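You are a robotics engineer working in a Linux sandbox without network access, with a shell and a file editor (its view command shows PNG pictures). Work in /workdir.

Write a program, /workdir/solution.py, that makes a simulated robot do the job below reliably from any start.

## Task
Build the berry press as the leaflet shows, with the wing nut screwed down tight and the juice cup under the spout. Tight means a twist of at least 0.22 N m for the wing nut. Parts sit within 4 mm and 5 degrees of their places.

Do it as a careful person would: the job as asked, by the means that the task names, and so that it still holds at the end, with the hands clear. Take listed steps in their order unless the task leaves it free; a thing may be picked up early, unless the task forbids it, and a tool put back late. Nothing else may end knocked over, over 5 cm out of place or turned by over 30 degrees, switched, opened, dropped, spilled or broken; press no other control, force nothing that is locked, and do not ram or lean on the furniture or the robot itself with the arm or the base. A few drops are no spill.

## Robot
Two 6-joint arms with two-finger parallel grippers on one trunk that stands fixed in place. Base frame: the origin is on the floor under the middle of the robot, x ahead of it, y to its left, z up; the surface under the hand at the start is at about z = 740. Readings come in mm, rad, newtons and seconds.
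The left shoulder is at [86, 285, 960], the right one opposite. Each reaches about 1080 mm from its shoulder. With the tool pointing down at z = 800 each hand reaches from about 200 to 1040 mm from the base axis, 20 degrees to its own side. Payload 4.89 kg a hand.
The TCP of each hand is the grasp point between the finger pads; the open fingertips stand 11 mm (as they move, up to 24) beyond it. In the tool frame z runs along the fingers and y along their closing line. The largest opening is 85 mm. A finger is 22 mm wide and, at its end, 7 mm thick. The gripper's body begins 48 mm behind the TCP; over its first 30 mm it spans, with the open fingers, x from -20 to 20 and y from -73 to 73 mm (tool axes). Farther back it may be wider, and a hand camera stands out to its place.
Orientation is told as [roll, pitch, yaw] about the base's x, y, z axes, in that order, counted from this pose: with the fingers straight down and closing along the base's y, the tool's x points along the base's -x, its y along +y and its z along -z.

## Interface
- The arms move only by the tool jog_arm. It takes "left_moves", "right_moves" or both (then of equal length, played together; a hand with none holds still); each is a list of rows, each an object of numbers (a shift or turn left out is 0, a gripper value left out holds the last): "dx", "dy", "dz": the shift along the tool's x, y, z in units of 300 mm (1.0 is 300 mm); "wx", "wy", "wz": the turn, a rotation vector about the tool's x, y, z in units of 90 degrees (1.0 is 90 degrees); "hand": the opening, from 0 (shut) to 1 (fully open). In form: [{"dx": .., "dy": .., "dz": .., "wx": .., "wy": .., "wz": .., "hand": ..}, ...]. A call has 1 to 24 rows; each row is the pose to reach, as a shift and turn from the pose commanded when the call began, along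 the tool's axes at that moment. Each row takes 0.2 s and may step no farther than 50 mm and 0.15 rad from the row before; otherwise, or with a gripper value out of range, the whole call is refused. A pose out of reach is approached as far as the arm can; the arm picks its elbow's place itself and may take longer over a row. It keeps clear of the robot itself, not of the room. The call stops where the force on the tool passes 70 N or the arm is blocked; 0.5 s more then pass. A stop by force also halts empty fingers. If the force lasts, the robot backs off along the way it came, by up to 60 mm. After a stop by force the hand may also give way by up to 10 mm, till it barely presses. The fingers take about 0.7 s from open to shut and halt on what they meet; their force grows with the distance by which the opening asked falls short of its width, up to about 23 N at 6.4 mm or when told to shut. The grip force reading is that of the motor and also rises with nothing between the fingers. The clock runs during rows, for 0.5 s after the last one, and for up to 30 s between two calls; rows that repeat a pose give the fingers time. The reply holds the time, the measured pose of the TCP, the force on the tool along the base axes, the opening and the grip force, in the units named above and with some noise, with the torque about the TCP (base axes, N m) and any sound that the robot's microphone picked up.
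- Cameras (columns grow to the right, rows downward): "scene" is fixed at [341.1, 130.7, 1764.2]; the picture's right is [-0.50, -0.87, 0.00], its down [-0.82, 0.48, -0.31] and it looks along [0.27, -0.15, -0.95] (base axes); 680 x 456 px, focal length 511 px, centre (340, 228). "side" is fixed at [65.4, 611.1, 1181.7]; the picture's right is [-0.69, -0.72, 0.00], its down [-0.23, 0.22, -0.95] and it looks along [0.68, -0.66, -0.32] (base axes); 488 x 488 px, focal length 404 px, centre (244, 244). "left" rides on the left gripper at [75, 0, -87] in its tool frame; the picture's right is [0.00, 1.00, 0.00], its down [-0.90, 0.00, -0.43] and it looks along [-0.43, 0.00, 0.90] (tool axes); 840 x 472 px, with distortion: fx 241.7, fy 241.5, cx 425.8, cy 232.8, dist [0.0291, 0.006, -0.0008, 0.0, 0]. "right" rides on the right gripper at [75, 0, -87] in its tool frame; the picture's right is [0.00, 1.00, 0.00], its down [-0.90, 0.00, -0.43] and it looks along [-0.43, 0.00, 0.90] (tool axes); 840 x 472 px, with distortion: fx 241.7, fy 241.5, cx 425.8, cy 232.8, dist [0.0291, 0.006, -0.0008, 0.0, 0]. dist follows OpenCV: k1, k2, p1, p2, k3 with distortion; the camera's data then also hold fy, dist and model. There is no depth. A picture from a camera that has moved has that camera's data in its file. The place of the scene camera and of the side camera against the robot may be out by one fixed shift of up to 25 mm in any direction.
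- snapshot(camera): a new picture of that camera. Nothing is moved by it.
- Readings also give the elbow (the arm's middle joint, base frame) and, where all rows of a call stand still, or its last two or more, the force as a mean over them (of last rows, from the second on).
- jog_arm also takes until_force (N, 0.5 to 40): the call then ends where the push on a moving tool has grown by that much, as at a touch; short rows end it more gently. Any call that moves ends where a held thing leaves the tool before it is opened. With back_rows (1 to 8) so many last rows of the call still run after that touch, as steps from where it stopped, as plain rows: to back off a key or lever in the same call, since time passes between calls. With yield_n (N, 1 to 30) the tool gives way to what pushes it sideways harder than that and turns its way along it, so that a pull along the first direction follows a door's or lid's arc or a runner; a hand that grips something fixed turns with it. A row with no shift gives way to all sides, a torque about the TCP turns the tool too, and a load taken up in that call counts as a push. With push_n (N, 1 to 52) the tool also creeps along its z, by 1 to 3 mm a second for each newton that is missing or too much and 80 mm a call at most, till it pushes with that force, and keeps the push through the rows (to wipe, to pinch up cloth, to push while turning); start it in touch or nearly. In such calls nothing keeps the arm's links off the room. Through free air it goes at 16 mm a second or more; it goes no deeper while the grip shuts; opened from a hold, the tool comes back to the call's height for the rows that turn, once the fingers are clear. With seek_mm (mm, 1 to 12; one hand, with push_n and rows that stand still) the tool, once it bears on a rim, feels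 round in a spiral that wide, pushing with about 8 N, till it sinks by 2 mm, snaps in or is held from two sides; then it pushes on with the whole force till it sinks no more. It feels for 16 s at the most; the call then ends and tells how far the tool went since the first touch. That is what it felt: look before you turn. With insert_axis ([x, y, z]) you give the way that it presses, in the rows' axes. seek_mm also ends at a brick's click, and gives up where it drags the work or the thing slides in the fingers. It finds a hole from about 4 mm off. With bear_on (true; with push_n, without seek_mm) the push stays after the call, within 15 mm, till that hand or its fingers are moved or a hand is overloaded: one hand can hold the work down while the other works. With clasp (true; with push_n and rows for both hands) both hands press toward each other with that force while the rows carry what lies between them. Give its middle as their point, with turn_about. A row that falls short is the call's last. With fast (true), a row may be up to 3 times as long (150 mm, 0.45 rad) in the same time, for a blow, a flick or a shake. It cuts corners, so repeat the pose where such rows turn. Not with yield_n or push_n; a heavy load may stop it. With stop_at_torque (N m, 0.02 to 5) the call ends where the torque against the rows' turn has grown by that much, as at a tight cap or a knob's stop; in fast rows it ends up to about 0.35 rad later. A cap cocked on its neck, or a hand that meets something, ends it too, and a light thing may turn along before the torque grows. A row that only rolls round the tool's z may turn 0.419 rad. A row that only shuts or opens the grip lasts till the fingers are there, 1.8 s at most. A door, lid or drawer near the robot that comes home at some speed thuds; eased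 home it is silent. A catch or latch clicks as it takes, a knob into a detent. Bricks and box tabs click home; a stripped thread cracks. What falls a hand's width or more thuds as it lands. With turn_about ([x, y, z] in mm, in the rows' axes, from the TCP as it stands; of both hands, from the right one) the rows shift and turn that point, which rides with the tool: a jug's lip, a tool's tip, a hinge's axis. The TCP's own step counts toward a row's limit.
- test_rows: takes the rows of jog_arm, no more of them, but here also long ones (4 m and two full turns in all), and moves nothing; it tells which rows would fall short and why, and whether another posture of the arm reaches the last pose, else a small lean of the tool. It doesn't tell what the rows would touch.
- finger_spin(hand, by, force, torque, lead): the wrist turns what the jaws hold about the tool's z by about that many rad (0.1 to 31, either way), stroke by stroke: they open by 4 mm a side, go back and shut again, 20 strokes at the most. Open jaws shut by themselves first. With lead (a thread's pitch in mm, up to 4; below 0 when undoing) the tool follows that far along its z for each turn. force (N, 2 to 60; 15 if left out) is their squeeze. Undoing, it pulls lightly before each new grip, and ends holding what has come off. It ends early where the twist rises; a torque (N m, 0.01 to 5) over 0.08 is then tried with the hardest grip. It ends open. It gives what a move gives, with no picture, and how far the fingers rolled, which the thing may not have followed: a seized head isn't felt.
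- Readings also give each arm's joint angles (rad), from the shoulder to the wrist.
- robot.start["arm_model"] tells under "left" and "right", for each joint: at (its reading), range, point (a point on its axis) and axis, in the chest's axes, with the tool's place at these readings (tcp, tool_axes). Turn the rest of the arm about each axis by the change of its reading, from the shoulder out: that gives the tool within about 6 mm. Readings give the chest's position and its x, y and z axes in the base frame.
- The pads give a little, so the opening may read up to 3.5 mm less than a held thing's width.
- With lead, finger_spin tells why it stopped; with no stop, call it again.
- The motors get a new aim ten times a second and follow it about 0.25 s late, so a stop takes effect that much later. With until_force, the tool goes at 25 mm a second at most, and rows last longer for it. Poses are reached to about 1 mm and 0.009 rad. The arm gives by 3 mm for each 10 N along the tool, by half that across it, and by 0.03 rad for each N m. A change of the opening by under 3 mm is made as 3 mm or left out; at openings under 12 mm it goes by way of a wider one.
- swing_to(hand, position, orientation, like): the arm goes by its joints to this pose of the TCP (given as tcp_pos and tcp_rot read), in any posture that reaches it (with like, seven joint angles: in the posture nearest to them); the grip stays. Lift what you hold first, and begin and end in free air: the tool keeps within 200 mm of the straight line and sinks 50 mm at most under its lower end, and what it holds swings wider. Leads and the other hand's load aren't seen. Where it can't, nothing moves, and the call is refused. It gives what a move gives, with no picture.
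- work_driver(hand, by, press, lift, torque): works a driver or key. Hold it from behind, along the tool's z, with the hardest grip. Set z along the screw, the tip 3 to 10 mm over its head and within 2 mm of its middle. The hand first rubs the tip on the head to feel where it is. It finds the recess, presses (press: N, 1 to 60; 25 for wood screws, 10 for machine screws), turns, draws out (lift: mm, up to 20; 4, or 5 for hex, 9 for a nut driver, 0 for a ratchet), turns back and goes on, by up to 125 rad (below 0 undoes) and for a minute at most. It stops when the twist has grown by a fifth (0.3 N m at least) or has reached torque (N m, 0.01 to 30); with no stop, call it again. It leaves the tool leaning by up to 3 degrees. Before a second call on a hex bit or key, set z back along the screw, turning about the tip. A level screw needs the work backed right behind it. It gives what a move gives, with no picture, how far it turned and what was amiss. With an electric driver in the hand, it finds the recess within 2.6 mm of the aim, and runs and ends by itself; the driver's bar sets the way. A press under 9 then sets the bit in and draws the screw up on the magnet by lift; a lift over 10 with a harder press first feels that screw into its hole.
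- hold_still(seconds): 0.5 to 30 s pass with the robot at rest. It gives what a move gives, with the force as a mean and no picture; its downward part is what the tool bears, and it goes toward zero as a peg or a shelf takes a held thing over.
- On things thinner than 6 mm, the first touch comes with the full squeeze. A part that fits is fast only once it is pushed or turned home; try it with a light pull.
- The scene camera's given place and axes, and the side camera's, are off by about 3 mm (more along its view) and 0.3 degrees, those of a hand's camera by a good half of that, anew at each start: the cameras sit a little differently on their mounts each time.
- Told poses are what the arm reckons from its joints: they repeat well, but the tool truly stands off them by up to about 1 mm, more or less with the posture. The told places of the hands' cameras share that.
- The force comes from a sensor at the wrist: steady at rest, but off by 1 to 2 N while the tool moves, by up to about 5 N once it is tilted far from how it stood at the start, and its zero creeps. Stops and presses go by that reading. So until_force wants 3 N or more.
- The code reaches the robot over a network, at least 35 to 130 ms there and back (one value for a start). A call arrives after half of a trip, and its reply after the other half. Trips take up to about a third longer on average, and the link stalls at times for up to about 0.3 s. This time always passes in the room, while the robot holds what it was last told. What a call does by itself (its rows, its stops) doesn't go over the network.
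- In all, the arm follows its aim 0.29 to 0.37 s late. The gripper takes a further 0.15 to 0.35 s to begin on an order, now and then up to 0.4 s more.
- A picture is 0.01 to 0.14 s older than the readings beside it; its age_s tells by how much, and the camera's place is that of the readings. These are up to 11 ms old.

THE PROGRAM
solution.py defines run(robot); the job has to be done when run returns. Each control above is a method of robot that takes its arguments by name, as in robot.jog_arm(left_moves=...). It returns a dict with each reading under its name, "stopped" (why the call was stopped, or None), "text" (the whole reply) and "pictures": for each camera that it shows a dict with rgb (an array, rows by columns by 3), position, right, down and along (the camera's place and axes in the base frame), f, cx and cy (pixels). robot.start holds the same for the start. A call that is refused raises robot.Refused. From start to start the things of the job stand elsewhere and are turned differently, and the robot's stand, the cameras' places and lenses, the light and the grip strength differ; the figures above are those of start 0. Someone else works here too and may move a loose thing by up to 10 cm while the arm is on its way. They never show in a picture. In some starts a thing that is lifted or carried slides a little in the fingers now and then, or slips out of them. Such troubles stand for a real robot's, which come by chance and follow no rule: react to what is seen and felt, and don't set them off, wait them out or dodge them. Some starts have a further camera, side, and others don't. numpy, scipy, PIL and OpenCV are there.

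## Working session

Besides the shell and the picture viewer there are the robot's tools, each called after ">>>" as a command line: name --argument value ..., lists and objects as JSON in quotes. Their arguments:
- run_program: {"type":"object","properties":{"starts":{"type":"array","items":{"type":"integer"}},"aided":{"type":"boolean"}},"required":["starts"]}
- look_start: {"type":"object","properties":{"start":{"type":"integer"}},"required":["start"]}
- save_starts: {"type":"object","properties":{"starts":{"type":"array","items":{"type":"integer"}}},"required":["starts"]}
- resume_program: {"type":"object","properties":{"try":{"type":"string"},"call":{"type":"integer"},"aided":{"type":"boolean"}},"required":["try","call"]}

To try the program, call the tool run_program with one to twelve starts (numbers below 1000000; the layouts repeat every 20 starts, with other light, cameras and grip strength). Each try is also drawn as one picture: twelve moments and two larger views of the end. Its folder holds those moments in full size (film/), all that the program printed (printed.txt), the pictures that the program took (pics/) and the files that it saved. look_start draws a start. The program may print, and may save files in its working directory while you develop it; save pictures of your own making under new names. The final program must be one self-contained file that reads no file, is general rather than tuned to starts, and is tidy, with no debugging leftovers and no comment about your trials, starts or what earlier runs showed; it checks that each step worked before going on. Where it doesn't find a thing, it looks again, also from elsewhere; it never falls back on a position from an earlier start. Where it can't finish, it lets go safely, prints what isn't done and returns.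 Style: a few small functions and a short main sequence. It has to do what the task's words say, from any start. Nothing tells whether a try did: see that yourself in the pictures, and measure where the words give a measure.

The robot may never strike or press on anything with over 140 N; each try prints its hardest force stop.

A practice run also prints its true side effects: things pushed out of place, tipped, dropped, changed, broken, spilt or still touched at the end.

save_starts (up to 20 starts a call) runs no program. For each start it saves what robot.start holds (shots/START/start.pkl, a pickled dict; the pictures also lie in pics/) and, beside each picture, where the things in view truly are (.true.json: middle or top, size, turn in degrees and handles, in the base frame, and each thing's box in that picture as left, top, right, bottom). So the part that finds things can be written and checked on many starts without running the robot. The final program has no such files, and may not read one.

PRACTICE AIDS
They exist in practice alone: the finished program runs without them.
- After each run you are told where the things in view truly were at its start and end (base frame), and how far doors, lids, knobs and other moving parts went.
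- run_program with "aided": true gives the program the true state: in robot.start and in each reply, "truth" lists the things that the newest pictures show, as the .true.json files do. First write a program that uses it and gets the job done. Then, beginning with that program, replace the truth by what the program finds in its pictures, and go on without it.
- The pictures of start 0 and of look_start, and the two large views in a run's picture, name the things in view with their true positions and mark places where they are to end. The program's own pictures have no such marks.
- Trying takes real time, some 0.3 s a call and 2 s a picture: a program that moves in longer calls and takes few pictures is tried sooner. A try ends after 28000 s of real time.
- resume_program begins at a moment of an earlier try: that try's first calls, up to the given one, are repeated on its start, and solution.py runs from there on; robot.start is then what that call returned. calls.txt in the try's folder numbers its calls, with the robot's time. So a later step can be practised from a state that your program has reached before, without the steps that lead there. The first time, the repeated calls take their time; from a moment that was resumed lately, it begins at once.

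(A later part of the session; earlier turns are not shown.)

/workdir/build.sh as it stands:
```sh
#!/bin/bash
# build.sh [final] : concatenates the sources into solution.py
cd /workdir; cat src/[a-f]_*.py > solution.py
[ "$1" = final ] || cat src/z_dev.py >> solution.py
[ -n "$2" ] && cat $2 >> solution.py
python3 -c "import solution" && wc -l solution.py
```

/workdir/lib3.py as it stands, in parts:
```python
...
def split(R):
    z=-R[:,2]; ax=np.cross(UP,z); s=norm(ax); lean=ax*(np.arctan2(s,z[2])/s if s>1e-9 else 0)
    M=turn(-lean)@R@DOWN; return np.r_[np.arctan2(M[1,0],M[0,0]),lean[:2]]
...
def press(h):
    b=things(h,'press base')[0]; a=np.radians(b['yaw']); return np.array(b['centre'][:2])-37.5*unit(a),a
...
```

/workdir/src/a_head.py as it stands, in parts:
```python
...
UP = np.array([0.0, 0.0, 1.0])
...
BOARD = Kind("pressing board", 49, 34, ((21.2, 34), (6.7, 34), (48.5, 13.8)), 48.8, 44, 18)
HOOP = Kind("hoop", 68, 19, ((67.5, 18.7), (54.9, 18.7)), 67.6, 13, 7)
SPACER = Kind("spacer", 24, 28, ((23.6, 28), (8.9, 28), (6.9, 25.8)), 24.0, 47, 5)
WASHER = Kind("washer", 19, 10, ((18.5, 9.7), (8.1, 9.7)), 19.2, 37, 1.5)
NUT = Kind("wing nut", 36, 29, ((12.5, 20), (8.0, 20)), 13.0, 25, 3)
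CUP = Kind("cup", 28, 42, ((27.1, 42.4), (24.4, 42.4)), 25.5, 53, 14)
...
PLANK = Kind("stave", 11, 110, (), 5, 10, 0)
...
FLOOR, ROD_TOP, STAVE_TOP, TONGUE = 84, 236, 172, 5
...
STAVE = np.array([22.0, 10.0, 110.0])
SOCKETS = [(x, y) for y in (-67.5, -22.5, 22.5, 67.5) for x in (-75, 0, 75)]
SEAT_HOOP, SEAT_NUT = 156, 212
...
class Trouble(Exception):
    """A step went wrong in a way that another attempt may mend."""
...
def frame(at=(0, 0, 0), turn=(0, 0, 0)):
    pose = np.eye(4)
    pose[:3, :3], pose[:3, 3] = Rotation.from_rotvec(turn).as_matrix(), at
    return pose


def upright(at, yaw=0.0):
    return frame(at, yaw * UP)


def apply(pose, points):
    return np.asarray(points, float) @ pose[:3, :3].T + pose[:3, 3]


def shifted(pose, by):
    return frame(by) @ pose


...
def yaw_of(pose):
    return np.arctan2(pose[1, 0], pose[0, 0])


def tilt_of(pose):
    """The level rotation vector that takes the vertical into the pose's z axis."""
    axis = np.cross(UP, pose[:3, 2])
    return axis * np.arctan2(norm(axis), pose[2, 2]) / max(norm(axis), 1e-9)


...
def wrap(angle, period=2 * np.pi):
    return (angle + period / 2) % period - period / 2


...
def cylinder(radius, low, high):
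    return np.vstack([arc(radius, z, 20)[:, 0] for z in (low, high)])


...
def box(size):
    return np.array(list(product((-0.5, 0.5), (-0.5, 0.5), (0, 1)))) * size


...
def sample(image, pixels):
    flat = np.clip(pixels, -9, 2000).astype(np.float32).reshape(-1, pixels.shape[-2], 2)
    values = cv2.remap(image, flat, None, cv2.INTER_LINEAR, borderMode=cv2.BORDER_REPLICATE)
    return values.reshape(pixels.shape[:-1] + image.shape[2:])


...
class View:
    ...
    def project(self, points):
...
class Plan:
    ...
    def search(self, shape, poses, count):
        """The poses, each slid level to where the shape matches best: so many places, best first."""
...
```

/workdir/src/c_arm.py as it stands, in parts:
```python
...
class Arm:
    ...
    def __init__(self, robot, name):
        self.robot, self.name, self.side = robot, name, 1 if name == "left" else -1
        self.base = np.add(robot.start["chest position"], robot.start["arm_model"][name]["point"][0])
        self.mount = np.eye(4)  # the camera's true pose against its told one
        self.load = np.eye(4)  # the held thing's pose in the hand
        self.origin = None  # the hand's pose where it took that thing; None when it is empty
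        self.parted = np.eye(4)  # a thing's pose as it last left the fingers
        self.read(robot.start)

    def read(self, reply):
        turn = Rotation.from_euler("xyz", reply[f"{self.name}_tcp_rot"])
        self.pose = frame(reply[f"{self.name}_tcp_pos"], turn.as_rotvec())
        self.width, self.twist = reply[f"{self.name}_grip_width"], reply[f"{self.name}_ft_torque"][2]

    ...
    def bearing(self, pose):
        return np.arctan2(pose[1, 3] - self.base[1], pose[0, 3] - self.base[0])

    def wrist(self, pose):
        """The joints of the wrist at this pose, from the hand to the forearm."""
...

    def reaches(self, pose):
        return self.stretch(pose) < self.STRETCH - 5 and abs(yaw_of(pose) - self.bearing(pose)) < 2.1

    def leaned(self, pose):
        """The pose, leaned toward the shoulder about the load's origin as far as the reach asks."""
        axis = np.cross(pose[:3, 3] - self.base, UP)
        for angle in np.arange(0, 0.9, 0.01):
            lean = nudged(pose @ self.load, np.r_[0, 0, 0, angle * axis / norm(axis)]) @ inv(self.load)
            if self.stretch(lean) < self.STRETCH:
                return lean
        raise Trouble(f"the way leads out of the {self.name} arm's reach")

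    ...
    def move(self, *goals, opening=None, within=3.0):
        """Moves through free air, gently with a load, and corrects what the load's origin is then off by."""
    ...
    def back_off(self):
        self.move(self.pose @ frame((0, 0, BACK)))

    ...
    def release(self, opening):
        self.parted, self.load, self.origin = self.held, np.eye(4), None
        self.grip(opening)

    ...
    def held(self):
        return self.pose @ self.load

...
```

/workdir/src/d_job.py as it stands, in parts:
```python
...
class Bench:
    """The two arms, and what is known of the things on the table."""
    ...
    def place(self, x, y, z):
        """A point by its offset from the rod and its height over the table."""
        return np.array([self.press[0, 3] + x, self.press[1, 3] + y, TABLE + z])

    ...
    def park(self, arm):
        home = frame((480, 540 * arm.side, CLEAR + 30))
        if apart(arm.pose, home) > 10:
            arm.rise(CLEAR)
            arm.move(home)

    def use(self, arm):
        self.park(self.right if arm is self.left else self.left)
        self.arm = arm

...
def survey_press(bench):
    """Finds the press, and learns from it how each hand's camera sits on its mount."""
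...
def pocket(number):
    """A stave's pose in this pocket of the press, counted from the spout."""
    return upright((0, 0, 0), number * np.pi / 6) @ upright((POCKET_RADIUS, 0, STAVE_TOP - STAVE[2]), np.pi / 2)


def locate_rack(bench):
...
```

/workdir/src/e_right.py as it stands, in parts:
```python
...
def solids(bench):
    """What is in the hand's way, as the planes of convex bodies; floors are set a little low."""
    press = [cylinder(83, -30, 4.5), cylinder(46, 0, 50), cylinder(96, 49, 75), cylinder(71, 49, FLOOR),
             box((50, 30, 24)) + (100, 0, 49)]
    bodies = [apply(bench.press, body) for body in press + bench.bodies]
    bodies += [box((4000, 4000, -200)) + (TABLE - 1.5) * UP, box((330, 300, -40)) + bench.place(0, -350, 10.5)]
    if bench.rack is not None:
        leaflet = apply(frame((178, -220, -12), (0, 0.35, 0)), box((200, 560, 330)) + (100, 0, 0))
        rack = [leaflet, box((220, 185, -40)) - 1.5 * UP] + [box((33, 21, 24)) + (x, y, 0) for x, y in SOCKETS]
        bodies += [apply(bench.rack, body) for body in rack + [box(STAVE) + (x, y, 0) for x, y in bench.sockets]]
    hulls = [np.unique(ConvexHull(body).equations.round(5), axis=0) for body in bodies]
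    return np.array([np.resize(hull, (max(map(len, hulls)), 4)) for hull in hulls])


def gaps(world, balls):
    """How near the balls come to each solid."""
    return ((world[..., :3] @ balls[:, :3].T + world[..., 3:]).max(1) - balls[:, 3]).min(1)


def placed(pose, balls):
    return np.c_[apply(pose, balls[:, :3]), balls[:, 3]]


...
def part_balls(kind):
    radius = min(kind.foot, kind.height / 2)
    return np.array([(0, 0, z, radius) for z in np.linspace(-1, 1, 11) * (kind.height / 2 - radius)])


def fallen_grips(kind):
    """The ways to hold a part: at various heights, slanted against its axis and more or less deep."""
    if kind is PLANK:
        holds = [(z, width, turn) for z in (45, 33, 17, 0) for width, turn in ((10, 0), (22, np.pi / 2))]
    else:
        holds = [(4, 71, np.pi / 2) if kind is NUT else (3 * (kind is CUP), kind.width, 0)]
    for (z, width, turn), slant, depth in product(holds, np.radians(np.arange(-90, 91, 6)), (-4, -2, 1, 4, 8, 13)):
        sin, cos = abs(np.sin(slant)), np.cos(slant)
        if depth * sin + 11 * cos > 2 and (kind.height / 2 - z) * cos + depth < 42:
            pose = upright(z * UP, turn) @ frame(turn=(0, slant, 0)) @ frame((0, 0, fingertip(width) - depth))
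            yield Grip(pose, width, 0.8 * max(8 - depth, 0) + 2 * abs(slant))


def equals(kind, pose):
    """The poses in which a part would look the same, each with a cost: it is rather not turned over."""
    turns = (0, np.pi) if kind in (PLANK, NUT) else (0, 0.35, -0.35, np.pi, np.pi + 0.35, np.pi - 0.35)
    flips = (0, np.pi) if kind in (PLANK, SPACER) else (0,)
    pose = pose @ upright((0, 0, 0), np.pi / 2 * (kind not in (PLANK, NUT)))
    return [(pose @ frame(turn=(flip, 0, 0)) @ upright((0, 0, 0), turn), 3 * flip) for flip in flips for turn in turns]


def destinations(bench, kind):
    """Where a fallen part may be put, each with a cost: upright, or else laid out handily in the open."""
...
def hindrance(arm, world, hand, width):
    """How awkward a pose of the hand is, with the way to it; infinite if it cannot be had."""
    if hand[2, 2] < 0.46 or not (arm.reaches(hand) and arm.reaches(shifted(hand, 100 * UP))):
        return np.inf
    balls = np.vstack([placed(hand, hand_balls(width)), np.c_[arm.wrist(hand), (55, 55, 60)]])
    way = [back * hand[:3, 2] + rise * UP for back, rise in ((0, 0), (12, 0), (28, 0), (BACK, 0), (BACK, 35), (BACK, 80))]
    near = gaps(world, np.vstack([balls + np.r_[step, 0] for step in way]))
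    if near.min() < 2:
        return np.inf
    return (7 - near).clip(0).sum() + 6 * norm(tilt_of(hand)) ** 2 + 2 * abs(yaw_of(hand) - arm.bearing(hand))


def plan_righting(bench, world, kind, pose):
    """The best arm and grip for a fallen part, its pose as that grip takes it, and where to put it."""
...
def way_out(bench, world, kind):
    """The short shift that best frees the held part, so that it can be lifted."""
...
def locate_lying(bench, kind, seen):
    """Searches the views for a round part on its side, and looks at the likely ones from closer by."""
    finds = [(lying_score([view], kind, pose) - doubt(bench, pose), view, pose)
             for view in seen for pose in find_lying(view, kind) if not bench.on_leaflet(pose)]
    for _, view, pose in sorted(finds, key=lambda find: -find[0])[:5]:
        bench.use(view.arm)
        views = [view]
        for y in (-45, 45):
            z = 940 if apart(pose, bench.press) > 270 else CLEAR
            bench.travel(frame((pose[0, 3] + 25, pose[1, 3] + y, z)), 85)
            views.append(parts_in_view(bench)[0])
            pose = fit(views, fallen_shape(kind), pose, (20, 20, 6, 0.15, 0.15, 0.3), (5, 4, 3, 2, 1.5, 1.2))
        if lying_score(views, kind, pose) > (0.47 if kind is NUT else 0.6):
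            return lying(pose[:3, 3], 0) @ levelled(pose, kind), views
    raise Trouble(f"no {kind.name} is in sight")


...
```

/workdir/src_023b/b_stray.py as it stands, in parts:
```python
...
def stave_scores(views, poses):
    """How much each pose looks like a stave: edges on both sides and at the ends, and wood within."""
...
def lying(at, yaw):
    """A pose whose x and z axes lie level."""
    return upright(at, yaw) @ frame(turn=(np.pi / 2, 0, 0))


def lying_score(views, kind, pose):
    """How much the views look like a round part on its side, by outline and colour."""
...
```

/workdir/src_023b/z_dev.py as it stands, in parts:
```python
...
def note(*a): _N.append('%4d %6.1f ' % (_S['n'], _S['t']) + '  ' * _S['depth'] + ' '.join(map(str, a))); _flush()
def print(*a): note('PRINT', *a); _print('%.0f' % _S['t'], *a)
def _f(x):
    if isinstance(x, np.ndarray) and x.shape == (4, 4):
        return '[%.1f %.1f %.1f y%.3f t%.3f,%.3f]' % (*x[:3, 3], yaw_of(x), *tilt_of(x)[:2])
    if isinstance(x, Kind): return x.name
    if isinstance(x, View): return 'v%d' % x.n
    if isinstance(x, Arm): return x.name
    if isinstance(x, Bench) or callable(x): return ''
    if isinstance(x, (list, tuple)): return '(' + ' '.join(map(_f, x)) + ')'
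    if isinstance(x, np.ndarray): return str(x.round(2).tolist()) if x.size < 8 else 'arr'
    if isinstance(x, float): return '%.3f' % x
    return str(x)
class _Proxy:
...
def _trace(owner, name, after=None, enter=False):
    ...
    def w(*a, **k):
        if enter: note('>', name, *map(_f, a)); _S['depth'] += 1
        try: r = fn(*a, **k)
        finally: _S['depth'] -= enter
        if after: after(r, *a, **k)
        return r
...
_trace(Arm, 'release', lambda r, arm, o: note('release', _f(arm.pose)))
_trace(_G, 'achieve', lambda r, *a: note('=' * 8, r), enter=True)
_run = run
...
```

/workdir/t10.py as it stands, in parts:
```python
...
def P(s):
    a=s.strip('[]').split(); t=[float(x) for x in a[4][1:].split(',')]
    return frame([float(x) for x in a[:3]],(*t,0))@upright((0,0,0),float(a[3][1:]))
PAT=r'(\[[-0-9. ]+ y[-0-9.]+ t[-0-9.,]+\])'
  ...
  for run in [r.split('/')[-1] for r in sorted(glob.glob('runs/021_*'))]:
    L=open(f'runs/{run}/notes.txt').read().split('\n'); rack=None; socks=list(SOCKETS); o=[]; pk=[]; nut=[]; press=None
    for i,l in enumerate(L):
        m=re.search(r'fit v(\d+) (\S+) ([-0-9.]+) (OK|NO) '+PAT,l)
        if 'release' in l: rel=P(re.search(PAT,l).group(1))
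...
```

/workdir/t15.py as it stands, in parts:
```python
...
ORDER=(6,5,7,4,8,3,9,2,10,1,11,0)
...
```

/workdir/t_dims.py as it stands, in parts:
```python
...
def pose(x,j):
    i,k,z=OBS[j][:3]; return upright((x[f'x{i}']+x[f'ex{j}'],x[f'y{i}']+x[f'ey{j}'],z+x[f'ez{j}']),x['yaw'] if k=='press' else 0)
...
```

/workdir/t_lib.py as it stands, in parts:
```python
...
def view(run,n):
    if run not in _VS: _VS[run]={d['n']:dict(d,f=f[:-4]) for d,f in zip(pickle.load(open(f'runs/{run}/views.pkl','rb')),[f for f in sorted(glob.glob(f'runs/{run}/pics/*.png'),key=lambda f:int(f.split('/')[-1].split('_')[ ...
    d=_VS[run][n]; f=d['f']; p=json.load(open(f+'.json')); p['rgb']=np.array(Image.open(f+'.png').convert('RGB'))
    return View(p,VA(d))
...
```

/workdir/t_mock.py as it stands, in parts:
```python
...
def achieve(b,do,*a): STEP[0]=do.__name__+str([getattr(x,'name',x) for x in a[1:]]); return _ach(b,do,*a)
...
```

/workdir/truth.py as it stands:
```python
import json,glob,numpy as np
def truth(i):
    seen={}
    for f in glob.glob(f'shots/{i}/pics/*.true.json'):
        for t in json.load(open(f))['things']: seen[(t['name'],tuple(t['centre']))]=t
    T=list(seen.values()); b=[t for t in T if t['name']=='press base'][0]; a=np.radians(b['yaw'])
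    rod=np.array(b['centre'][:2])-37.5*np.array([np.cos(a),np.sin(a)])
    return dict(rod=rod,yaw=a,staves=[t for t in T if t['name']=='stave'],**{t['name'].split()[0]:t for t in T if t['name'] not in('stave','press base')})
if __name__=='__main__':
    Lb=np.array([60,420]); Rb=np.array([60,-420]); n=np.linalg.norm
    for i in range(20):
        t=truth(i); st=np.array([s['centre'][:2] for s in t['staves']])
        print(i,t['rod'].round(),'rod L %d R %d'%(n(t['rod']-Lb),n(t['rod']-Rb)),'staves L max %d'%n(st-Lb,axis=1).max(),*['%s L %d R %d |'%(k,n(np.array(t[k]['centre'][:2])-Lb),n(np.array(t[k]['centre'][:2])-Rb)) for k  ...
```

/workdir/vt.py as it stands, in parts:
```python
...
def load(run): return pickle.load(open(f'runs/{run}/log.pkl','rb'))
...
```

```bash
cd /workdir && python3 - <<'E'
s=open('src/e_right.py').read()
s=s.replace("return lying(pose[:3, 3], 0) @ levelled(pose, kind), views","return pose, views")
s=s.replace("holds = [(4, 71, np.pi / 2) if kind is NUT else (3 * (kind is CUP), kind.width, 0)]","holds = [(4 * (kind in (NUT, CUP)), 71 if kind is NUT else kind.width, np.pi / 2)]")
s=s.replace("    pose = pose @ upright((0, 0, 0), np.pi / 2 * (kind not in (PLANK, NUT)))\n","")
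open('src/e_right.py','w').write(s)
E
cat > t20.py <<'E'
exec(open('t15.py').read().split("if __name__=='__main__':\n  ims")[0])
from truth import truth
class R0:
    def __init__(s,i): s.start=pickle.load(open(f'shots/{i}/start.pkl','rb'))
def mkbench(i,done,left=None):
    b=Bench(R0(i)); T=truth(i); b.press=upright((*T['rod'],740),T['yaw']); b.rack=upright((*np.mean([t['centre'][:2] for t in T['staves']],0),752))
    b.bodies.append(cylinder(49.8,84,118)); b.bodies+=[apply(pocket(k)@frame((0,0,22)),box(STAVE+(2,2,-22))) for k in ORDER[:done]]
    b.sockets=list(SOCKETS[min(done+1,12):]); b.vacated=[upright((*T[k]['centre'][:2],752)) for k in('pressing','hoop')]
    return b
def show(b,kind,pose):
    t0=time.time(); w=solids(b)
    try: arm,g,st,end=plan_righting(b,w,kind,pose)
    except Trouble as e: return None,'NONE'
    h=st@g.pose; sl=np.degrees(Rotation.from_matrix((inv(upright((0,0,0),0 if g.width==10 else np.pi/2))@g.pose)[:3,:3]).as_rotvec()[1])
    b.arm=arm; arm.pose=h; arm.width=g.width; arm.load=inv(h)@st@frame(-kind.height/2*UP); sh=way_out(b,w,kind)
    return end,'%s w%d slant %.0f c%.0f tilt %.0f yaw %.1f -> %s (%d,%d) yaw %.1f out %s %.0fs'%(arm.name[0],g.width,sl,g.cost,np.degrees(norm(tilt_of(h))),yaw_of(h),'UP' if end[2,2]>.5 else 'lay',*(end-b.press)[:2,3],yaw_of(end@g.pose),sh.round().tolist(),time.time()-t0)
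if __name__=='__main__':
    rng=np.random.default_rng(int(sys.argv[1]))
    for trial in range(int(sys.argv[2])):
        i=rng.integers(20); done=rng.integers(12); b=mkbench(i,done); w=solids(b)
        while True:
            a=rng.uniform(0,6.28); narrow=rng.random()<.25; p=lying(b.place(*(rng.uniform(90,170)*np.array([np.cos(a),np.sin(a)])),11 if narrow else 5),rng.uniform(0,6.28))@upright((0,0,0),np.pi/2*narrow)
            if gaps(w,placed(p,part_balls(PLANK)*(1,1,1,1)+(0,0,0,0))).min()>0.5 and gaps(np.delete(w,5+len(b.bodies),0),placed(p,part_balls(PLANK)+(0,0,0,6))).min()>-3: break
        end,txt=show(b,PLANK,p); print(i,done,'(%d,%d) %.1f'%(*(p-b.press)[:2,3],np.arctan2(p[1,2],p[0,2])),'N' if narrow else 'W',txt,flush=True)
        for _ in range(2):
            if end is not None and end[2,2]<.5: end,txt=show(b,PLANK,end); print('       ',txt,flush=True)
E
python3 t20.py 1 12 > o1.txt & python3 t20.py 2 12 > o2.txt; wait; cat o1.txt o2.txt
```

```text
9 6 (-108,57) 1.9 W l w22 slant 60 c12 tilt 30 yaw -1.3 -> UP (-51,253) yaw 1.6 out [-10.0, 17.0, 15.0] 2s
1 0 (2,-116) -2.9 W l w22 slant 60 c12 tilt 30 yaw 0.2 -> UP (-114,160) yaw 1.6 out [-10.0, -17.0, 15.0] 1s
2 3 (146,-18) 1.8 W NONE
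18 3 (-99,-97) -2.1 W l w22 slant -60 c12 tilt 30 yaw -2.1 -> UP (-82,186) yaw -1.6 out [-20.0, 0.0, 15.0] 2s
8 0 (66,-88) -2.6 W NONE
11 6 (-95,-124) 0.2 W l w22 slant 60 c12 tilt 30 yaw 0.2 -> UP (-34,243) yaw 1.6 out [0.0, 0.0, 4.0] 1s
9 2 (-107,-128) -0.6 W l w22 slant 60 c12 tilt 30 yaw -0.6 -> UP (98,163) yaw 1.6 out [0.0, 0.0, 4.0] 1s
0 5 (107,-84) -1.4 W l w22 slant -84 c9 tilt 6 yaw -1.4 -> lay (-46,424) yaw 1.6 out [0.0, 0.0, 4.0] 1s
        l w22 slant -60 c12 tilt 30 yaw 1.6 -> UP (-91,191) yaw -1.6 out [0.0, 0.0, 4.0] 2s
9 8 (140,-78) 2.6 W NONE
5 2 (54,-106) 0.4 N l w10 slant -60 c8 tilt 30 yaw 0.4 -> UP (104,183) yaw 0.0 out [20.0, 0.0, 4.0] 1s
0 8 (-123,67) 0.8 N l w10 slant 54 c7 tilt 36 yaw 0.8 -> UP (-91,191) yaw 0.0 out [0.0, 0.0, 4.0] 1s
0 8 (-90,-130) 2.4 W l w22 slant 54 c11 tilt 36 yaw -0.7 -> UP (-91,236) yaw -1.6 out [0.0, 0.0, 4.0] 2s
16 3 (-68,-122) -1.8 W l w22 slant -60 c12 tilt 30 yaw -1.8 -> UP (-109,202) yaw -1.6 out [-20.0, 0.0, 15.0] 2s
17 8 (89,-73) -2.0 W NONE
4 5 (-34,-92) -0.3 N l w10 slant 42 c11 tilt 48 yaw -0.3 -> UP (-78,222) yaw 0.0 out [-45.0, 0.0, 4.0] 1s
8 10 (-60,-127) 1.0 W l w22 slant -60 c12 tilt 30 yaw -2.2 -> UP (-67,160) yaw -1.6 out [-17.0, -10.0, 15.0] 2s
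11 6 (-98,-84) 2.8 W l w22 slant 60 c12 tilt 30 yaw -0.4 -> UP (-34,243) yaw 1.6 out [0.0, 0.0, 4.0] 1s
12 4 (-97,-13) -1.3 N l w10 slant 48 c10 tilt 42 yaw -1.3 -> lay (-22,446) yaw -1.6 out [-10.0, 17.0, 4.0] 1s
        l w10 slant -54 c7 tilt 36 yaw 1.6 -> UP (7,214) yaw 0.0 out [0.0, 0.0, 4.0] 2s
10 8 (-150,42) 0.8 W l w22 slant 60 c12 tilt 30 yaw 0.8 -> UP (-55,265) yaw 1.6 out [0.0, 0.0, 4.0] 1s
13 11 (-102,-66) -0.3 W l w22 slant 54 c11 tilt 36 yaw -0.3 -> UP (101,243) yaw -1.6 out [-17.0, 10.0, 15.0] 2s
19 2 (-120,-112) -3.1 W l w22 slant 60 c12 tilt 30 yaw 0.0 -> UP (102,178) yaw 1.6 out [0.0, 0.0, 4.0] 1s
1 6 (-124,-112) -0.1 W l w22 slant 60 c12 tilt 30 yaw -0.1 -> UP (-114,250) yaw 1.6 out [0.0, 0.0, 4.0] 1s
2 8 (-83,-72) 2.3 N l w10 slant 48 c7 tilt 42 yaw -0.8 -> UP (-67,249) yaw 0.0 out [0.0, 0.0, 4.0] 1s
0 4 (-147,51) 1.9 W l w22 slant 60 c12 tilt 30 yaw -1.3 -> UP (-16,191) yaw 1.6 out [0.0, 0.0, 4.0] 1s
```

```bash
cd /workdir && sed -i 's/(-4, -2, 1, 4, 8, 13))/(-4, -2.5, -1, 1, 4, 8, 13))/; s/0.8 \* max(8 - depth, 0)/1.4 * max(8 - depth, 0)/' src/e_right.py && cat > t21.py <<'E'
exec(open('t20.py').read().split("if __name__=='__main__':\n    rng")[0])
for i,done,x,y,a in ((2,3,146,-18,1.8),(8,0,66,-88,-2.6),(9,8,140,-78,2.6),(17,8,89,-73,-2.0)):
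    b=mkbench(i,done); w=solids(b); p=lying(b.place(x,y,5),a+np.pi/2); print(i,b.press[:2,3].round(),(b.rack-b.press)[:2,3].round())
    for arm in (b.left,b.right):
        ok=[g for st,e in equals(PLANK,p) for g in fallen_grips(PLANK) if hindrance(arm,w,st@g.pose,g.width)<99]
        reach=[g for st,e in equals(PLANK,p) for g in fallen_grips(PLANK) if hindrance(arm,w[6+len(b.bodies)-1:6+len(b.bodies)],st@g.pose,g.width)<99]
        print('  ',arm.name,len(ok),len(reach),[sum(hindrance(arm,w,e@g.pose,g.width)<99 for g in ok) for e,c in destinations(b,PLANK) if c>0])
E
python3 t21.py
```

```text
2 [768. 114.] [  8. 227.]
   left 0 63 [0, 0, 0, 0, 0, 0, 0, 0, 0, 0, 0, 0, 0, 0, 0, 0]
   right 0 0 [0, 0, 0, 0, 0, 0, 0, 0, 0, 0, 0, 0, 0, 0, 0, 0]
8 [709. 116.] [  8. 228.]
   left 0 164 [0, 0, 0, 0, 0, 0, 0, 0, 0, 0, 0, 0, 0, 0, 0, 0]
   right 0 70 [0, 0, 0, 0, 0, 0, 0, 0, 0, 0, 0, 0, 0, 0, 0, 0]
9 [789. 159.] [ 23. 231.]
   left 0 61 [0, 0, 0, 0, 0, 0, 0, 0, 0, 0, 0, 0, 0, 0, 0, 0]
   right 0 0 [0, 0, 0, 0, 0, 0, 0, 0, 0, 0, 0, 0, 0, 0, 0, 0]
17 [792. 172.] [-30. 218.]
   left 0 196 [0, 0, 0, 0, 0, 0, 0, 0, 0, 0, 0, 0, 0, 0, 0, 0]
   right 0 54 [0, 0, 0, 0, 0, 0, 0, 0, 0, 0, 0, 0, 0, 0, 0, 0]
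```

```bash
cd /workdir && cat > t22.py <<'E'
exec(open('t10.py').read().split("if __name__")[0])
ims=[]
for s in (100,101,102,103,104,105,106,107,108):
    run=f'023_start{s}'; L=open(f'runs/{run}/notes.txt').read().split('\n')
    rack=[(int(re.search(r'fit v(\d+)',l).group(1)),P(re.search(PAT,l).group(1))) for l in L if '<lambd' in l and ' 752.0 ' in l and 'OK' in l][0]
    press=[P(re.search(PAT,l).group(1)) for l in L if 'press_' in l and 'OK' in l][2]
    v=view(run,rack[0]); rack=rack[1]; x,y=np.meshgrid(np.arange(0,400,1.5),np.arange(-300,450,1.5),indexing='ij')
    im=(sample(v.image,v.project(np.dstack([press[0,3]+x,press[1,3]+y,740+0*x])))[::-1,::-1,::-1]*255).astype(np.uint8).copy()
    for d in (170,185,200):
        r=int((400-(rack[0,3]+d-press[0,3]))/1.5); im[r,::4]=(255,255,0)
    cv2.putText(im,'%d rack %+d yaw %.2f'%(s,rack[0,3]-press[0,3],yaw_of(rack)),(4,16),0,.55,(255,255,255)); ims.append(im)
cv2.imwrite('v/a.png',np.vstack([np.hstack(ims[i:i+3]) for i in range(0,9,3)]))
d=pickle.load(open('shots/0/start.pkl','rb'))['arm_model']['left']; print(d['range'])
E
python3 t22.py
```

```text
[[-2.96706, 2.96706], [-1.65806, 1.95477], [0.0, 0.0], [0.03491, 2.86234], [-1.15192, 4.76475], [-2.96706, 2.96706], [-3.05433, 3.05433]]
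```

View /workdir/v/a.png

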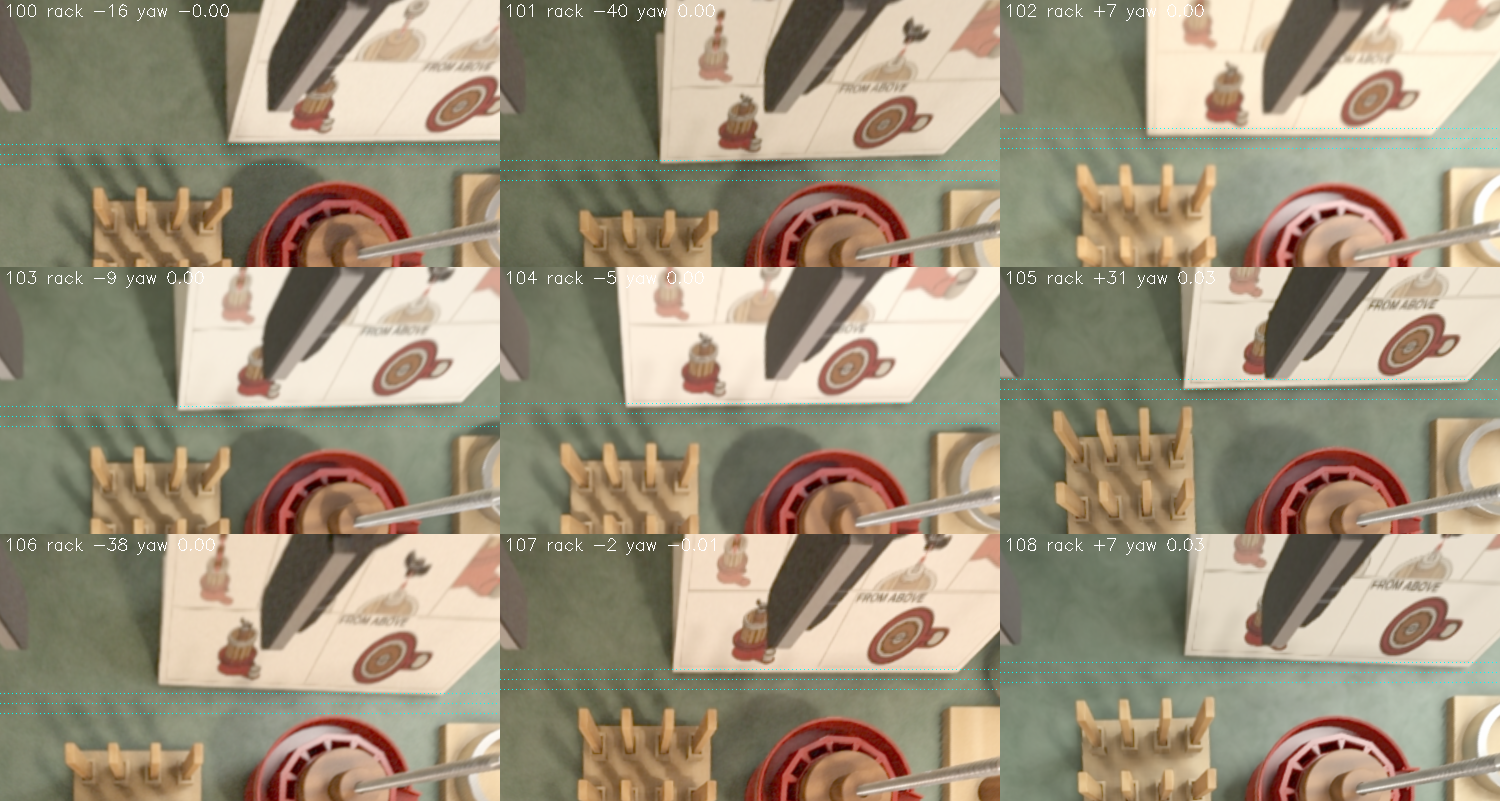

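```bash
cd /workdir && python3 - <<'E'
s=open('src/e_right.py').read()
s=s.replace("frame((178, -220, -12), (0, 0.35, 0))","frame((190, -220, -12), (0, 0.42, 0))")
s=s.replace("not (arm.reaches(hand) and arm.reaches(shifted(hand, 100 * UP)))","not (arm.reaches(hand, 2.8) and arm.reaches(shifted(hand, 100 * UP), 2.8))")
open('src/e_right.py','w').write(s)
s=open('src/c_arm.py').read()
old=s[s.index("    def reaches"):s.index("    def leaned")]
s=s.replace(old,'''    def reaches(self, pose, twist=2.1):
        """Tells whether the arm gets to this pose with the hand turned by less than twist, and short of its stop."""
        outer, inner, forearm = self.wrist(pose)
        return (norm(forearm - self.base) < self.STRETCH - 5 and abs(wrap(yaw_of(pose) - self.bearing(pose))) < twist
                and pose[:3, 0] @ (outer - inner) > 100 * np.cos(2.95))

''')
open('src/c_arm.py','w').write(s)
E
python3 t21.py; python3 t20.py 3 25 > o1.txt & python3 t20.py 4 25 > o2.txt; wait; cat o1.txt o2.txt | cut -c1-110
```

```text
2 [768. 114.] [  8. 227.]
   left 0 128 [0, 0, 0, 0, 0, 0, 0, 0, 0, 0, 0, 0, 0, 0, 0, 0]
   right 0 0 [0, 0, 0, 0, 0, 0, 0, 0, 0, 0, 0, 0, 0, 0, 0, 0]
8 [709. 116.] [  8. 228.]
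   left 0 194 [0, 0, 0, 0, 0, 0, 0, 0, 0, 0, 0, 0, 0, 0, 0, 0]
   right 0 70 [0, 0, 0, 0, 0, 0, 0, 0, 0, 0, 0, 0, 0, 0, 0, 0]
9 [789. 159.] [ 23. 231.]
   left 0 61 [0, 0, 0, 0, 0, 0, 0, 0, 0, 0, 0, 0, 0, 0, 0, 0]
   right 0 0 [0, 0, 0, 0, 0, 0, 0, 0, 0, 0, 0, 0, 0, 0, 0, 0]
17 [792. 172.] [-30. 218.]
   left 0 196 [0, 0, 0, 0, 0, 0, 0, 0, 0, 0, 0, 0, 0, 0, 0, 0]
   right 0 112 [0, 0, 0, 0, 0, 0, 0, 0, 0, 0, 0, 0, 0, 0, 0, 0]
16 1 (-142,-86) 0.2 W l w22 slant 60 c15 tilt 30 yaw 0.2 -> UP (-109,157) yaw -1.6 out [0.0, 0.0, 4.0] 2s
6 7 (30,109) 3.1 W l w22 slant -66 c17 tilt 24 yaw -0.1 -> lay (-69,452) yaw 1.6 out [0.0, 0.0, 4.0] 1s
        l w22 slant -60 c15 tilt 30 yaw 1.6 -> UP (-114,219) yaw -1.6 out [0.0, 0.0, 4.0] 2s
5 8 (63,-136) -2.3 W l w22 slant -60 c15 tilt 30 yaw -2.3 -> UP (-45,228) yaw -1.6 out [0.0, 0.0, 4.0] 1s
7 1 (-51,-151) 0.2 W l w22 slant 60 c15 tilt 30 yaw 0.2 -> UP (0,160) yaw 1.6 out [0.0, 0.0, 4.0] 1s
10 6 (-2,-135) -2.1 W l w22 slant -60 c15 tilt 30 yaw -2.1 -> UP (-55,265) yaw -1.6 out [45.0, 0.0, 15.0] 1s
9 2 (98,-134) 2.3 N l w10 slant -78 c8 tilt 12 yaw 2.3 -> lay (-6,441) yaw 1.6 out [0.0, 0.0, 4.0] 1s
        l w10 slant -48 c7 tilt 42 yaw 1.6 -> UP (98,163) yaw 0.0 out [0.0, 0.0, 4.0] 1s
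19 7 (150,-28) -1.2 W NONE
10 4 (104,-23) 1.9 W l w22 slant -60 c15 tilt 30 yaw -1.3 -> UP (-55,220) yaw -1.6 out [20.0, 0.0, 15.0] 2s
18 8 (113,38) 2.1 W l w22 slant -54 c19 tilt 36 yaw -1.0 -> UP (67,231) yaw -1.6 out [0.0, 0.0, 15.0] 1s
1 8 (-65,-117) -0.3 W l w22 slant 60 c15 tilt 30 yaw -0.3 -> UP (-114,250) yaw 1.6 out [-20.0, 0.0, 15.0] 1s
0 5 (93,94) -3.0 W l w22 slant -84 c13 tilt 6 yaw 0.1 -> lay (-46,424) yaw 1.6 out [20.0, 0.0, 15.0] 1s
        l w22 slant -60 c15 tilt 30 yaw 1.6 -> UP (-91,191) yaw -1.6 out [0.0, 0.0, 4.0] 1s
9 4 (141,-49) -2.7 W NONE
19 9 (-2,117) 0.1 W l w22 slant 48 c18 tilt 42 yaw 0.1 -> UP (-47,313) yaw 1.6 out [0.0, 0.0, 4.0] 0s
9 6 (-136,52) -1.0 W l w22 slant 60 c15 tilt 30 yaw -1.0 -> UP (-51,253) yaw 1.6 out [0.0, 0.0, 4.0] 2s
2 2 (-142,-11) 0.5 W l w22 slant 60 c15 tilt 30 yaw 0.5 -> UP (82,159) yaw 1.6 out [0.0, 20.0, 15.0] 1s
3 2 (100,102) -2.3 W l w22 slant -90 c9 tilt 0 yaw -2.3 -> lay (-38,423) yaw 1.6 out [20.0, 0.0, 15.0] 1s
        l w22 slant 60 c15 tilt 30 yaw -1.6 -> UP (67,145) yaw 1.6 out [0.0, 0.0, 4.0] 1s
18 11 (-128,-79) -2.0 N l w10 slant -54 c7 tilt 36 yaw -2.0 -> UP (67,186) yaw 0.0 out [0.0, 0.0, 4.0] 1s
6 6 (10,121) 0.1 W NONE
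19 8 (116,-120) -1.6 W r w22 slant -42 c18 tilt 48 yaw -1.6 -> lay (-150,-30) yaw -1.6 out [0.0, 0.0, 4.0] 0s
        l w22 slant -60 c15 tilt 30 yaw -1.6 -> UP (27,223) yaw -1.6 out [0.0, 0.0, 4.0] 1s
6 4 (15,-133) 2.6 W r w22 slant -54 c14 tilt 36 yaw -0.5 -> UP (-114,219) yaw 1.6 out [45.0, 0.0, 15.0] 1s
16 10 (-55,-123) 2.6 W l w22 slant 48 c16 tilt 42 yaw -0.5 -> UP (-109,202) yaw -1.6 out [0.0, 0.0, 4.0] 1s
9 3 (-74,-133) 1.4 W l w22 slant -60 c15 tilt 30 yaw -1.7 -> UP (-51,208) yaw -1.6 out [0.0, 0.0, 4.0] 2s
0 0 (-137,-32) 2.5 W l w22 slant 60 c15 tilt 30 yaw -0.7 -> UP (-91,146) yaw -1.6 out [0.0, 0.0, 4.0] 1s
1 4 (-59,75) -2.4 W NONE
18 10 (124,9) 1.2 W l w22 slant -60 c15 tilt 30 yaw 1.2 -> UP (-82,186) yaw -1.6 out [0.0, 0.0, 4.0] 1s
14 11 (-74,72) -2.4 W l w22 slant -42 c18 tilt 48 yaw -2.4 -> UP (-51,181) yaw -1.6 out [0.0, 0.0, 4.0] 1s
4 6 (101,-72) -2.9 W NONE
19 11 (-112,120) -0.5 W l w22 slant 60 c15 tilt 30 yaw -0.5 -> UP (-47,313) yaw 1.6 out [0.0, 0.0, 4.0] 1s
9 7 (-40,-137) -0.7 W r w22 slant 84 c13 tilt 6 yaw 2.4 -> lay (-150,-30) yaw 1.6 out [0.0, 0.0, 4.0] 1s
        l w22 slant -60 c15 tilt 30 yaw -1.6 -> UP (-51,208) yaw -1.6 out [0.0, 0.0, 4.0] 2s
10 5 (-166,6) 0.6 W l w22 slant 54 c14 tilt 36 yaw 0.6 -> UP (94,220) yaw -1.6 out [0.0, 0.0, 4.0] 1s
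4 2 (-163,-22) 2.1 W l w22 slant 60 c15 tilt 30 yaw -1.1 -> UP (71,177) yaw 1.6 out [0.0, 0.0, 4.0] 2s
1 3 (130,-61) 1.4 W NONE
7 2 (111,-99) -1.3 W r w22 slant -42 c18 tilt 48 yaw -1.3 -> UP (-75,160) yaw 1.6 out [0.0, 0.0, 4.0] 1s
5 10 (42,-113) -2.3 N l w10 slant -48 c7 tilt 42 yaw -2.3 -> UP (29,318) yaw 0.0 out [0.0, 0.0, 4.0] 1s
2 11 (7,95) 2.8 W NONE
6 6 (-40,-135) 0.8 N l w10 slant 54 c7 tilt 36 yaw 0.8 -> UP (-114,174) yaw 0.0 out [-45.0, 0.0, 4.0] 1s
11 5 (-142,17) 1.5 N l w10 slant 54 c7 tilt 36 yaw -1.7 -> UP (-34,153) yaw 0.0 out [0.0, 0.0, 4.0] 2s
10 6 (-112,-78) -1.0 W l w22 slant -54 c14 tilt 36 yaw -1.0 -> UP (-55,220) yaw -1.6 out [0.0, 0.0, 4.0] 1s
12 1 (-52,-141) 1.6 W l w22 slant -84 c13 tilt 6 yaw -1.5 -> lay (-22,446) yaw 1.6 out [0.0, 0.0, 4.0] 1s
        l w22 slant 60 c15 tilt 30 yaw -1.6 -> UP (7,169) yaw 1.6 out [0.0, 0.0, 4.0] 1s
12 4 (-7,-112) 0.3 N l w10 slant -54 c7 tilt 36 yaw -2.9 -> UP (7,169) yaw 0.0 out [39.0, -23.0, 4.0] 1s
4 4 (129,-86) 2.4 W NONE
14 0 (-116,-78) 1.5 W l w22 slant 60 c15 tilt 30 yaw 1.5 -> UP (-51,181) yaw 1.6 out [0.0, 0.0, 4.0] 1s
7 1 (124,-94) 0.7 W NONE
0 7 (-164,-36) 2.9 W l w22 slant 54 c14 tilt 36 yaw -0.3 -> UP (-91,236) yaw -1.6 out [0.0, 0.0, 4.0] 1s
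6 10 (-93,76) -2.0 W l w22 slant -60 c15 tilt 30 yaw 1.1 -> UP (-114,174) yaw -1.6 out [0.0, 0.0, 4.0] 1s
6 9 (-69,65) -2.0 W l w22 slant -60 c15 tilt 30 yaw 1.1 -> UP (-114,174) yaw -1.6 out [-10.0, 17.0, 15.0] 1s
0 8 (87,-75) 0.8 W NONE
11 3 (-158,21) 2.4 W l w22 slant 60 c15 tilt 30 yaw -0.7 -> UP (-34,198) yaw 1.6 out [0.0, 0.0, 4.0] 1s
4 9 (168,21) 1.5 W NONE
15 11 (110,-92) -2.8 W NONE
```

```bash
cd /workdir && python3 - <<'E'
s=open('src/z_dev.py').read()
s=s.replace("_trace(_G, 'achieve'","""def _near(name, pose):
    ts = [t for t in _S['truth'] or [] if t['name'].startswith(name[:4])]
    if not ts: return ''
    t = min(ts, key=lambda t: norm(np.array(t['centre']) - pose[:3, 3]))
    return 'TRUE %s t%s y%s' % (t['centre'], t['tilt'], t.get('yaw'))
def _m(p): return '<%.1f %.1f %.1f az%.2f el%.1f roll%.0f>' % (*p[:3, 3], np.arctan2(p[1, 2], p[0, 2]), np.degrees(np.arcsin(p[2, 2].clip(-1, 1))), np.degrees(np.arctan2(p[2, 0], p[2, 1])))
_trace(_G, 'locate_stave', lambda r, b: note('STRAY', _m(r[0]), '%.2f' % stave_scores(r[1], r[0][None])[0], _f(r[1]), _near('stave', r[0])))
_trace(_G, 'locate_lying', lambda r, b, k, vs: note('LYING', k.name, _m(r[0]), '%.2f' % lying_score(r[1], k, r[0]), _f(r[1]), _near(k.name, r[0])))
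_trace(_G, 'plan_righting', lambda r, b, w, k, p: note('PLAN', r[0].name, 'w', r[1].width, 'c%.0f' % r[1].cost, _f(r[2] @ r[1].pose), '->', _m(r[3]), _f(r[3] @ r[1].pose)))
_trace(_G, 'way_out', lambda r, *a: note('out', _f(r)))
_trace(_G, 'feed', lambda r, arm, *a: note('fed', _f(arm.held)))
_trace(_G, 'achieve'""")
s=s.replace("isinstance(x, Bench) or callable(x)","isinstance(x, Bench) or callable(x)")
open('src/z_dev.py','w').write(s)
E
cat > x_fall.py <<'E'

_D = {'k': None}
def _dropper(robot):
    jog = robot.jog_arm
    def call(**kw):
        key = 'left_moves' if 'left_moves' in kw else 'right_moves'
        if _D['k'] is not None:
            rows = kw[key]
            if _D['k'] < len(rows) - 1:
                k = _D['k']; _D['k'] = None
                kw[key] = rows[:k] + [dict(r, hand=_D['open']) for r in rows[k:k + 4]]
                r = jog(**kw); r['stopped'] = 'the held thing left the tool'
                note('DELIBERATE DROP', r[key[:-5] + 'tcp_pos'])
                return r
            _D['k'] -= len(rows)
        return jog(**kw)
    robot.jog_arm = call
_cr, _ca = carry_round, carry
def carry_round(bench, goal, yaw, radius):
    if _D.pop('want', None):
        _D.update(k=int(_D['rng'].integers(3, 34)), open=22 / 85)
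    try: _cr(bench, goal, yaw, radius)
    finally:
        if _D['k'] is not None: _D.update(k=None, want=True)
def carry(bench, kind, at, yaw):
    if not _D.pop('want', None): return _ca(bench, kind, at, yaw)
    arm, rng = bench.arm, _D['rng']
    spot = arm.held[:3, 3] + (bench.place(rng.uniform(-80, 60), -230, 0) - arm.held[:3, 3]) * rng.uniform(0.2, 1)
    turn = arm.bearing(arm.pose) + rng.choice([-1, 1]) * rng.uniform(0.9, 1.7)
    arm.move(shifted(arm.pose, 40 * UP))
    arm.move(upright((*spot[:2], 850), turn) @ frame(turn=(0, 0.95, 0)))
    arm.move(upright((*spot[:2], 797), turn) @ frame(turn=(0, 0.95, 0)))
    note('DELIBERATE DROP', _f(arm.held)); arm.release(85); arm.back_off()
    raise Trouble('dropped')
def _run(robot):
    _dropper(robot)
    bench = Bench(robot)
    survey_press(bench)
    _D['rng'] = np.random.default_rng(int(bench.press[0, 3] * 100))
    achieve(bench, stack, stacked, BOARD, FLOOR)
    for k, n in enumerate((6, 5, 7, 4, 8, 3, 9, 2, 10, 1, 11, 0)[:_STAVES]):
        if k in _DROPS: _D['want'] = True
        if not achieve(bench, set_stave, stave_set, n) or len(bench.sockets) < bench.unset: print('GAVE UP'); break
    _D.pop('want', None)
    if _ROUND:
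        if bench.rack is None: bench.use(bench.left); locate_rack(bench)
        achieve(bench, stack, stacked, HOOP, SEAT_HOOP) if _STAVES == 12 else None
        for k in range(3):
            _D['want'] = k == 2
            achieve(bench, stack, stacked, SPACER, FLOOR + BOARD.height + k * SPACER.height)
        achieve(bench, stack, stacked, WASHER, SEAT_NUT - WASHER.height)
        _D['want'] = True
        achieve(bench, stack, stacked, NUT, SEAT_NUT + 10)
        _D['want'] = True
        achieve(bench, set_cup, cup_set)
    for arm in (bench.left, bench.right): bench.park(arm)
E
cp x_fall.py x1.py; echo "_STAVES, _DROPS, _ROUND, ATTEMPTS = 3, (0, 1, 2), False, 3" >> x1.py; ./build.sh dev x1.py; python3 t_mock.py 0 12
```

```text
1695 solution.py
The press is built.
0 sim 834 calls 381 pics 107 cpu 1.6 (np.float64(12.5), "stack['washer', 202]")
The press is built.
12 sim 846 calls 383 pics 107 cpu 1.9 (np.float64(12.8), "stack['washer', 202]")
```

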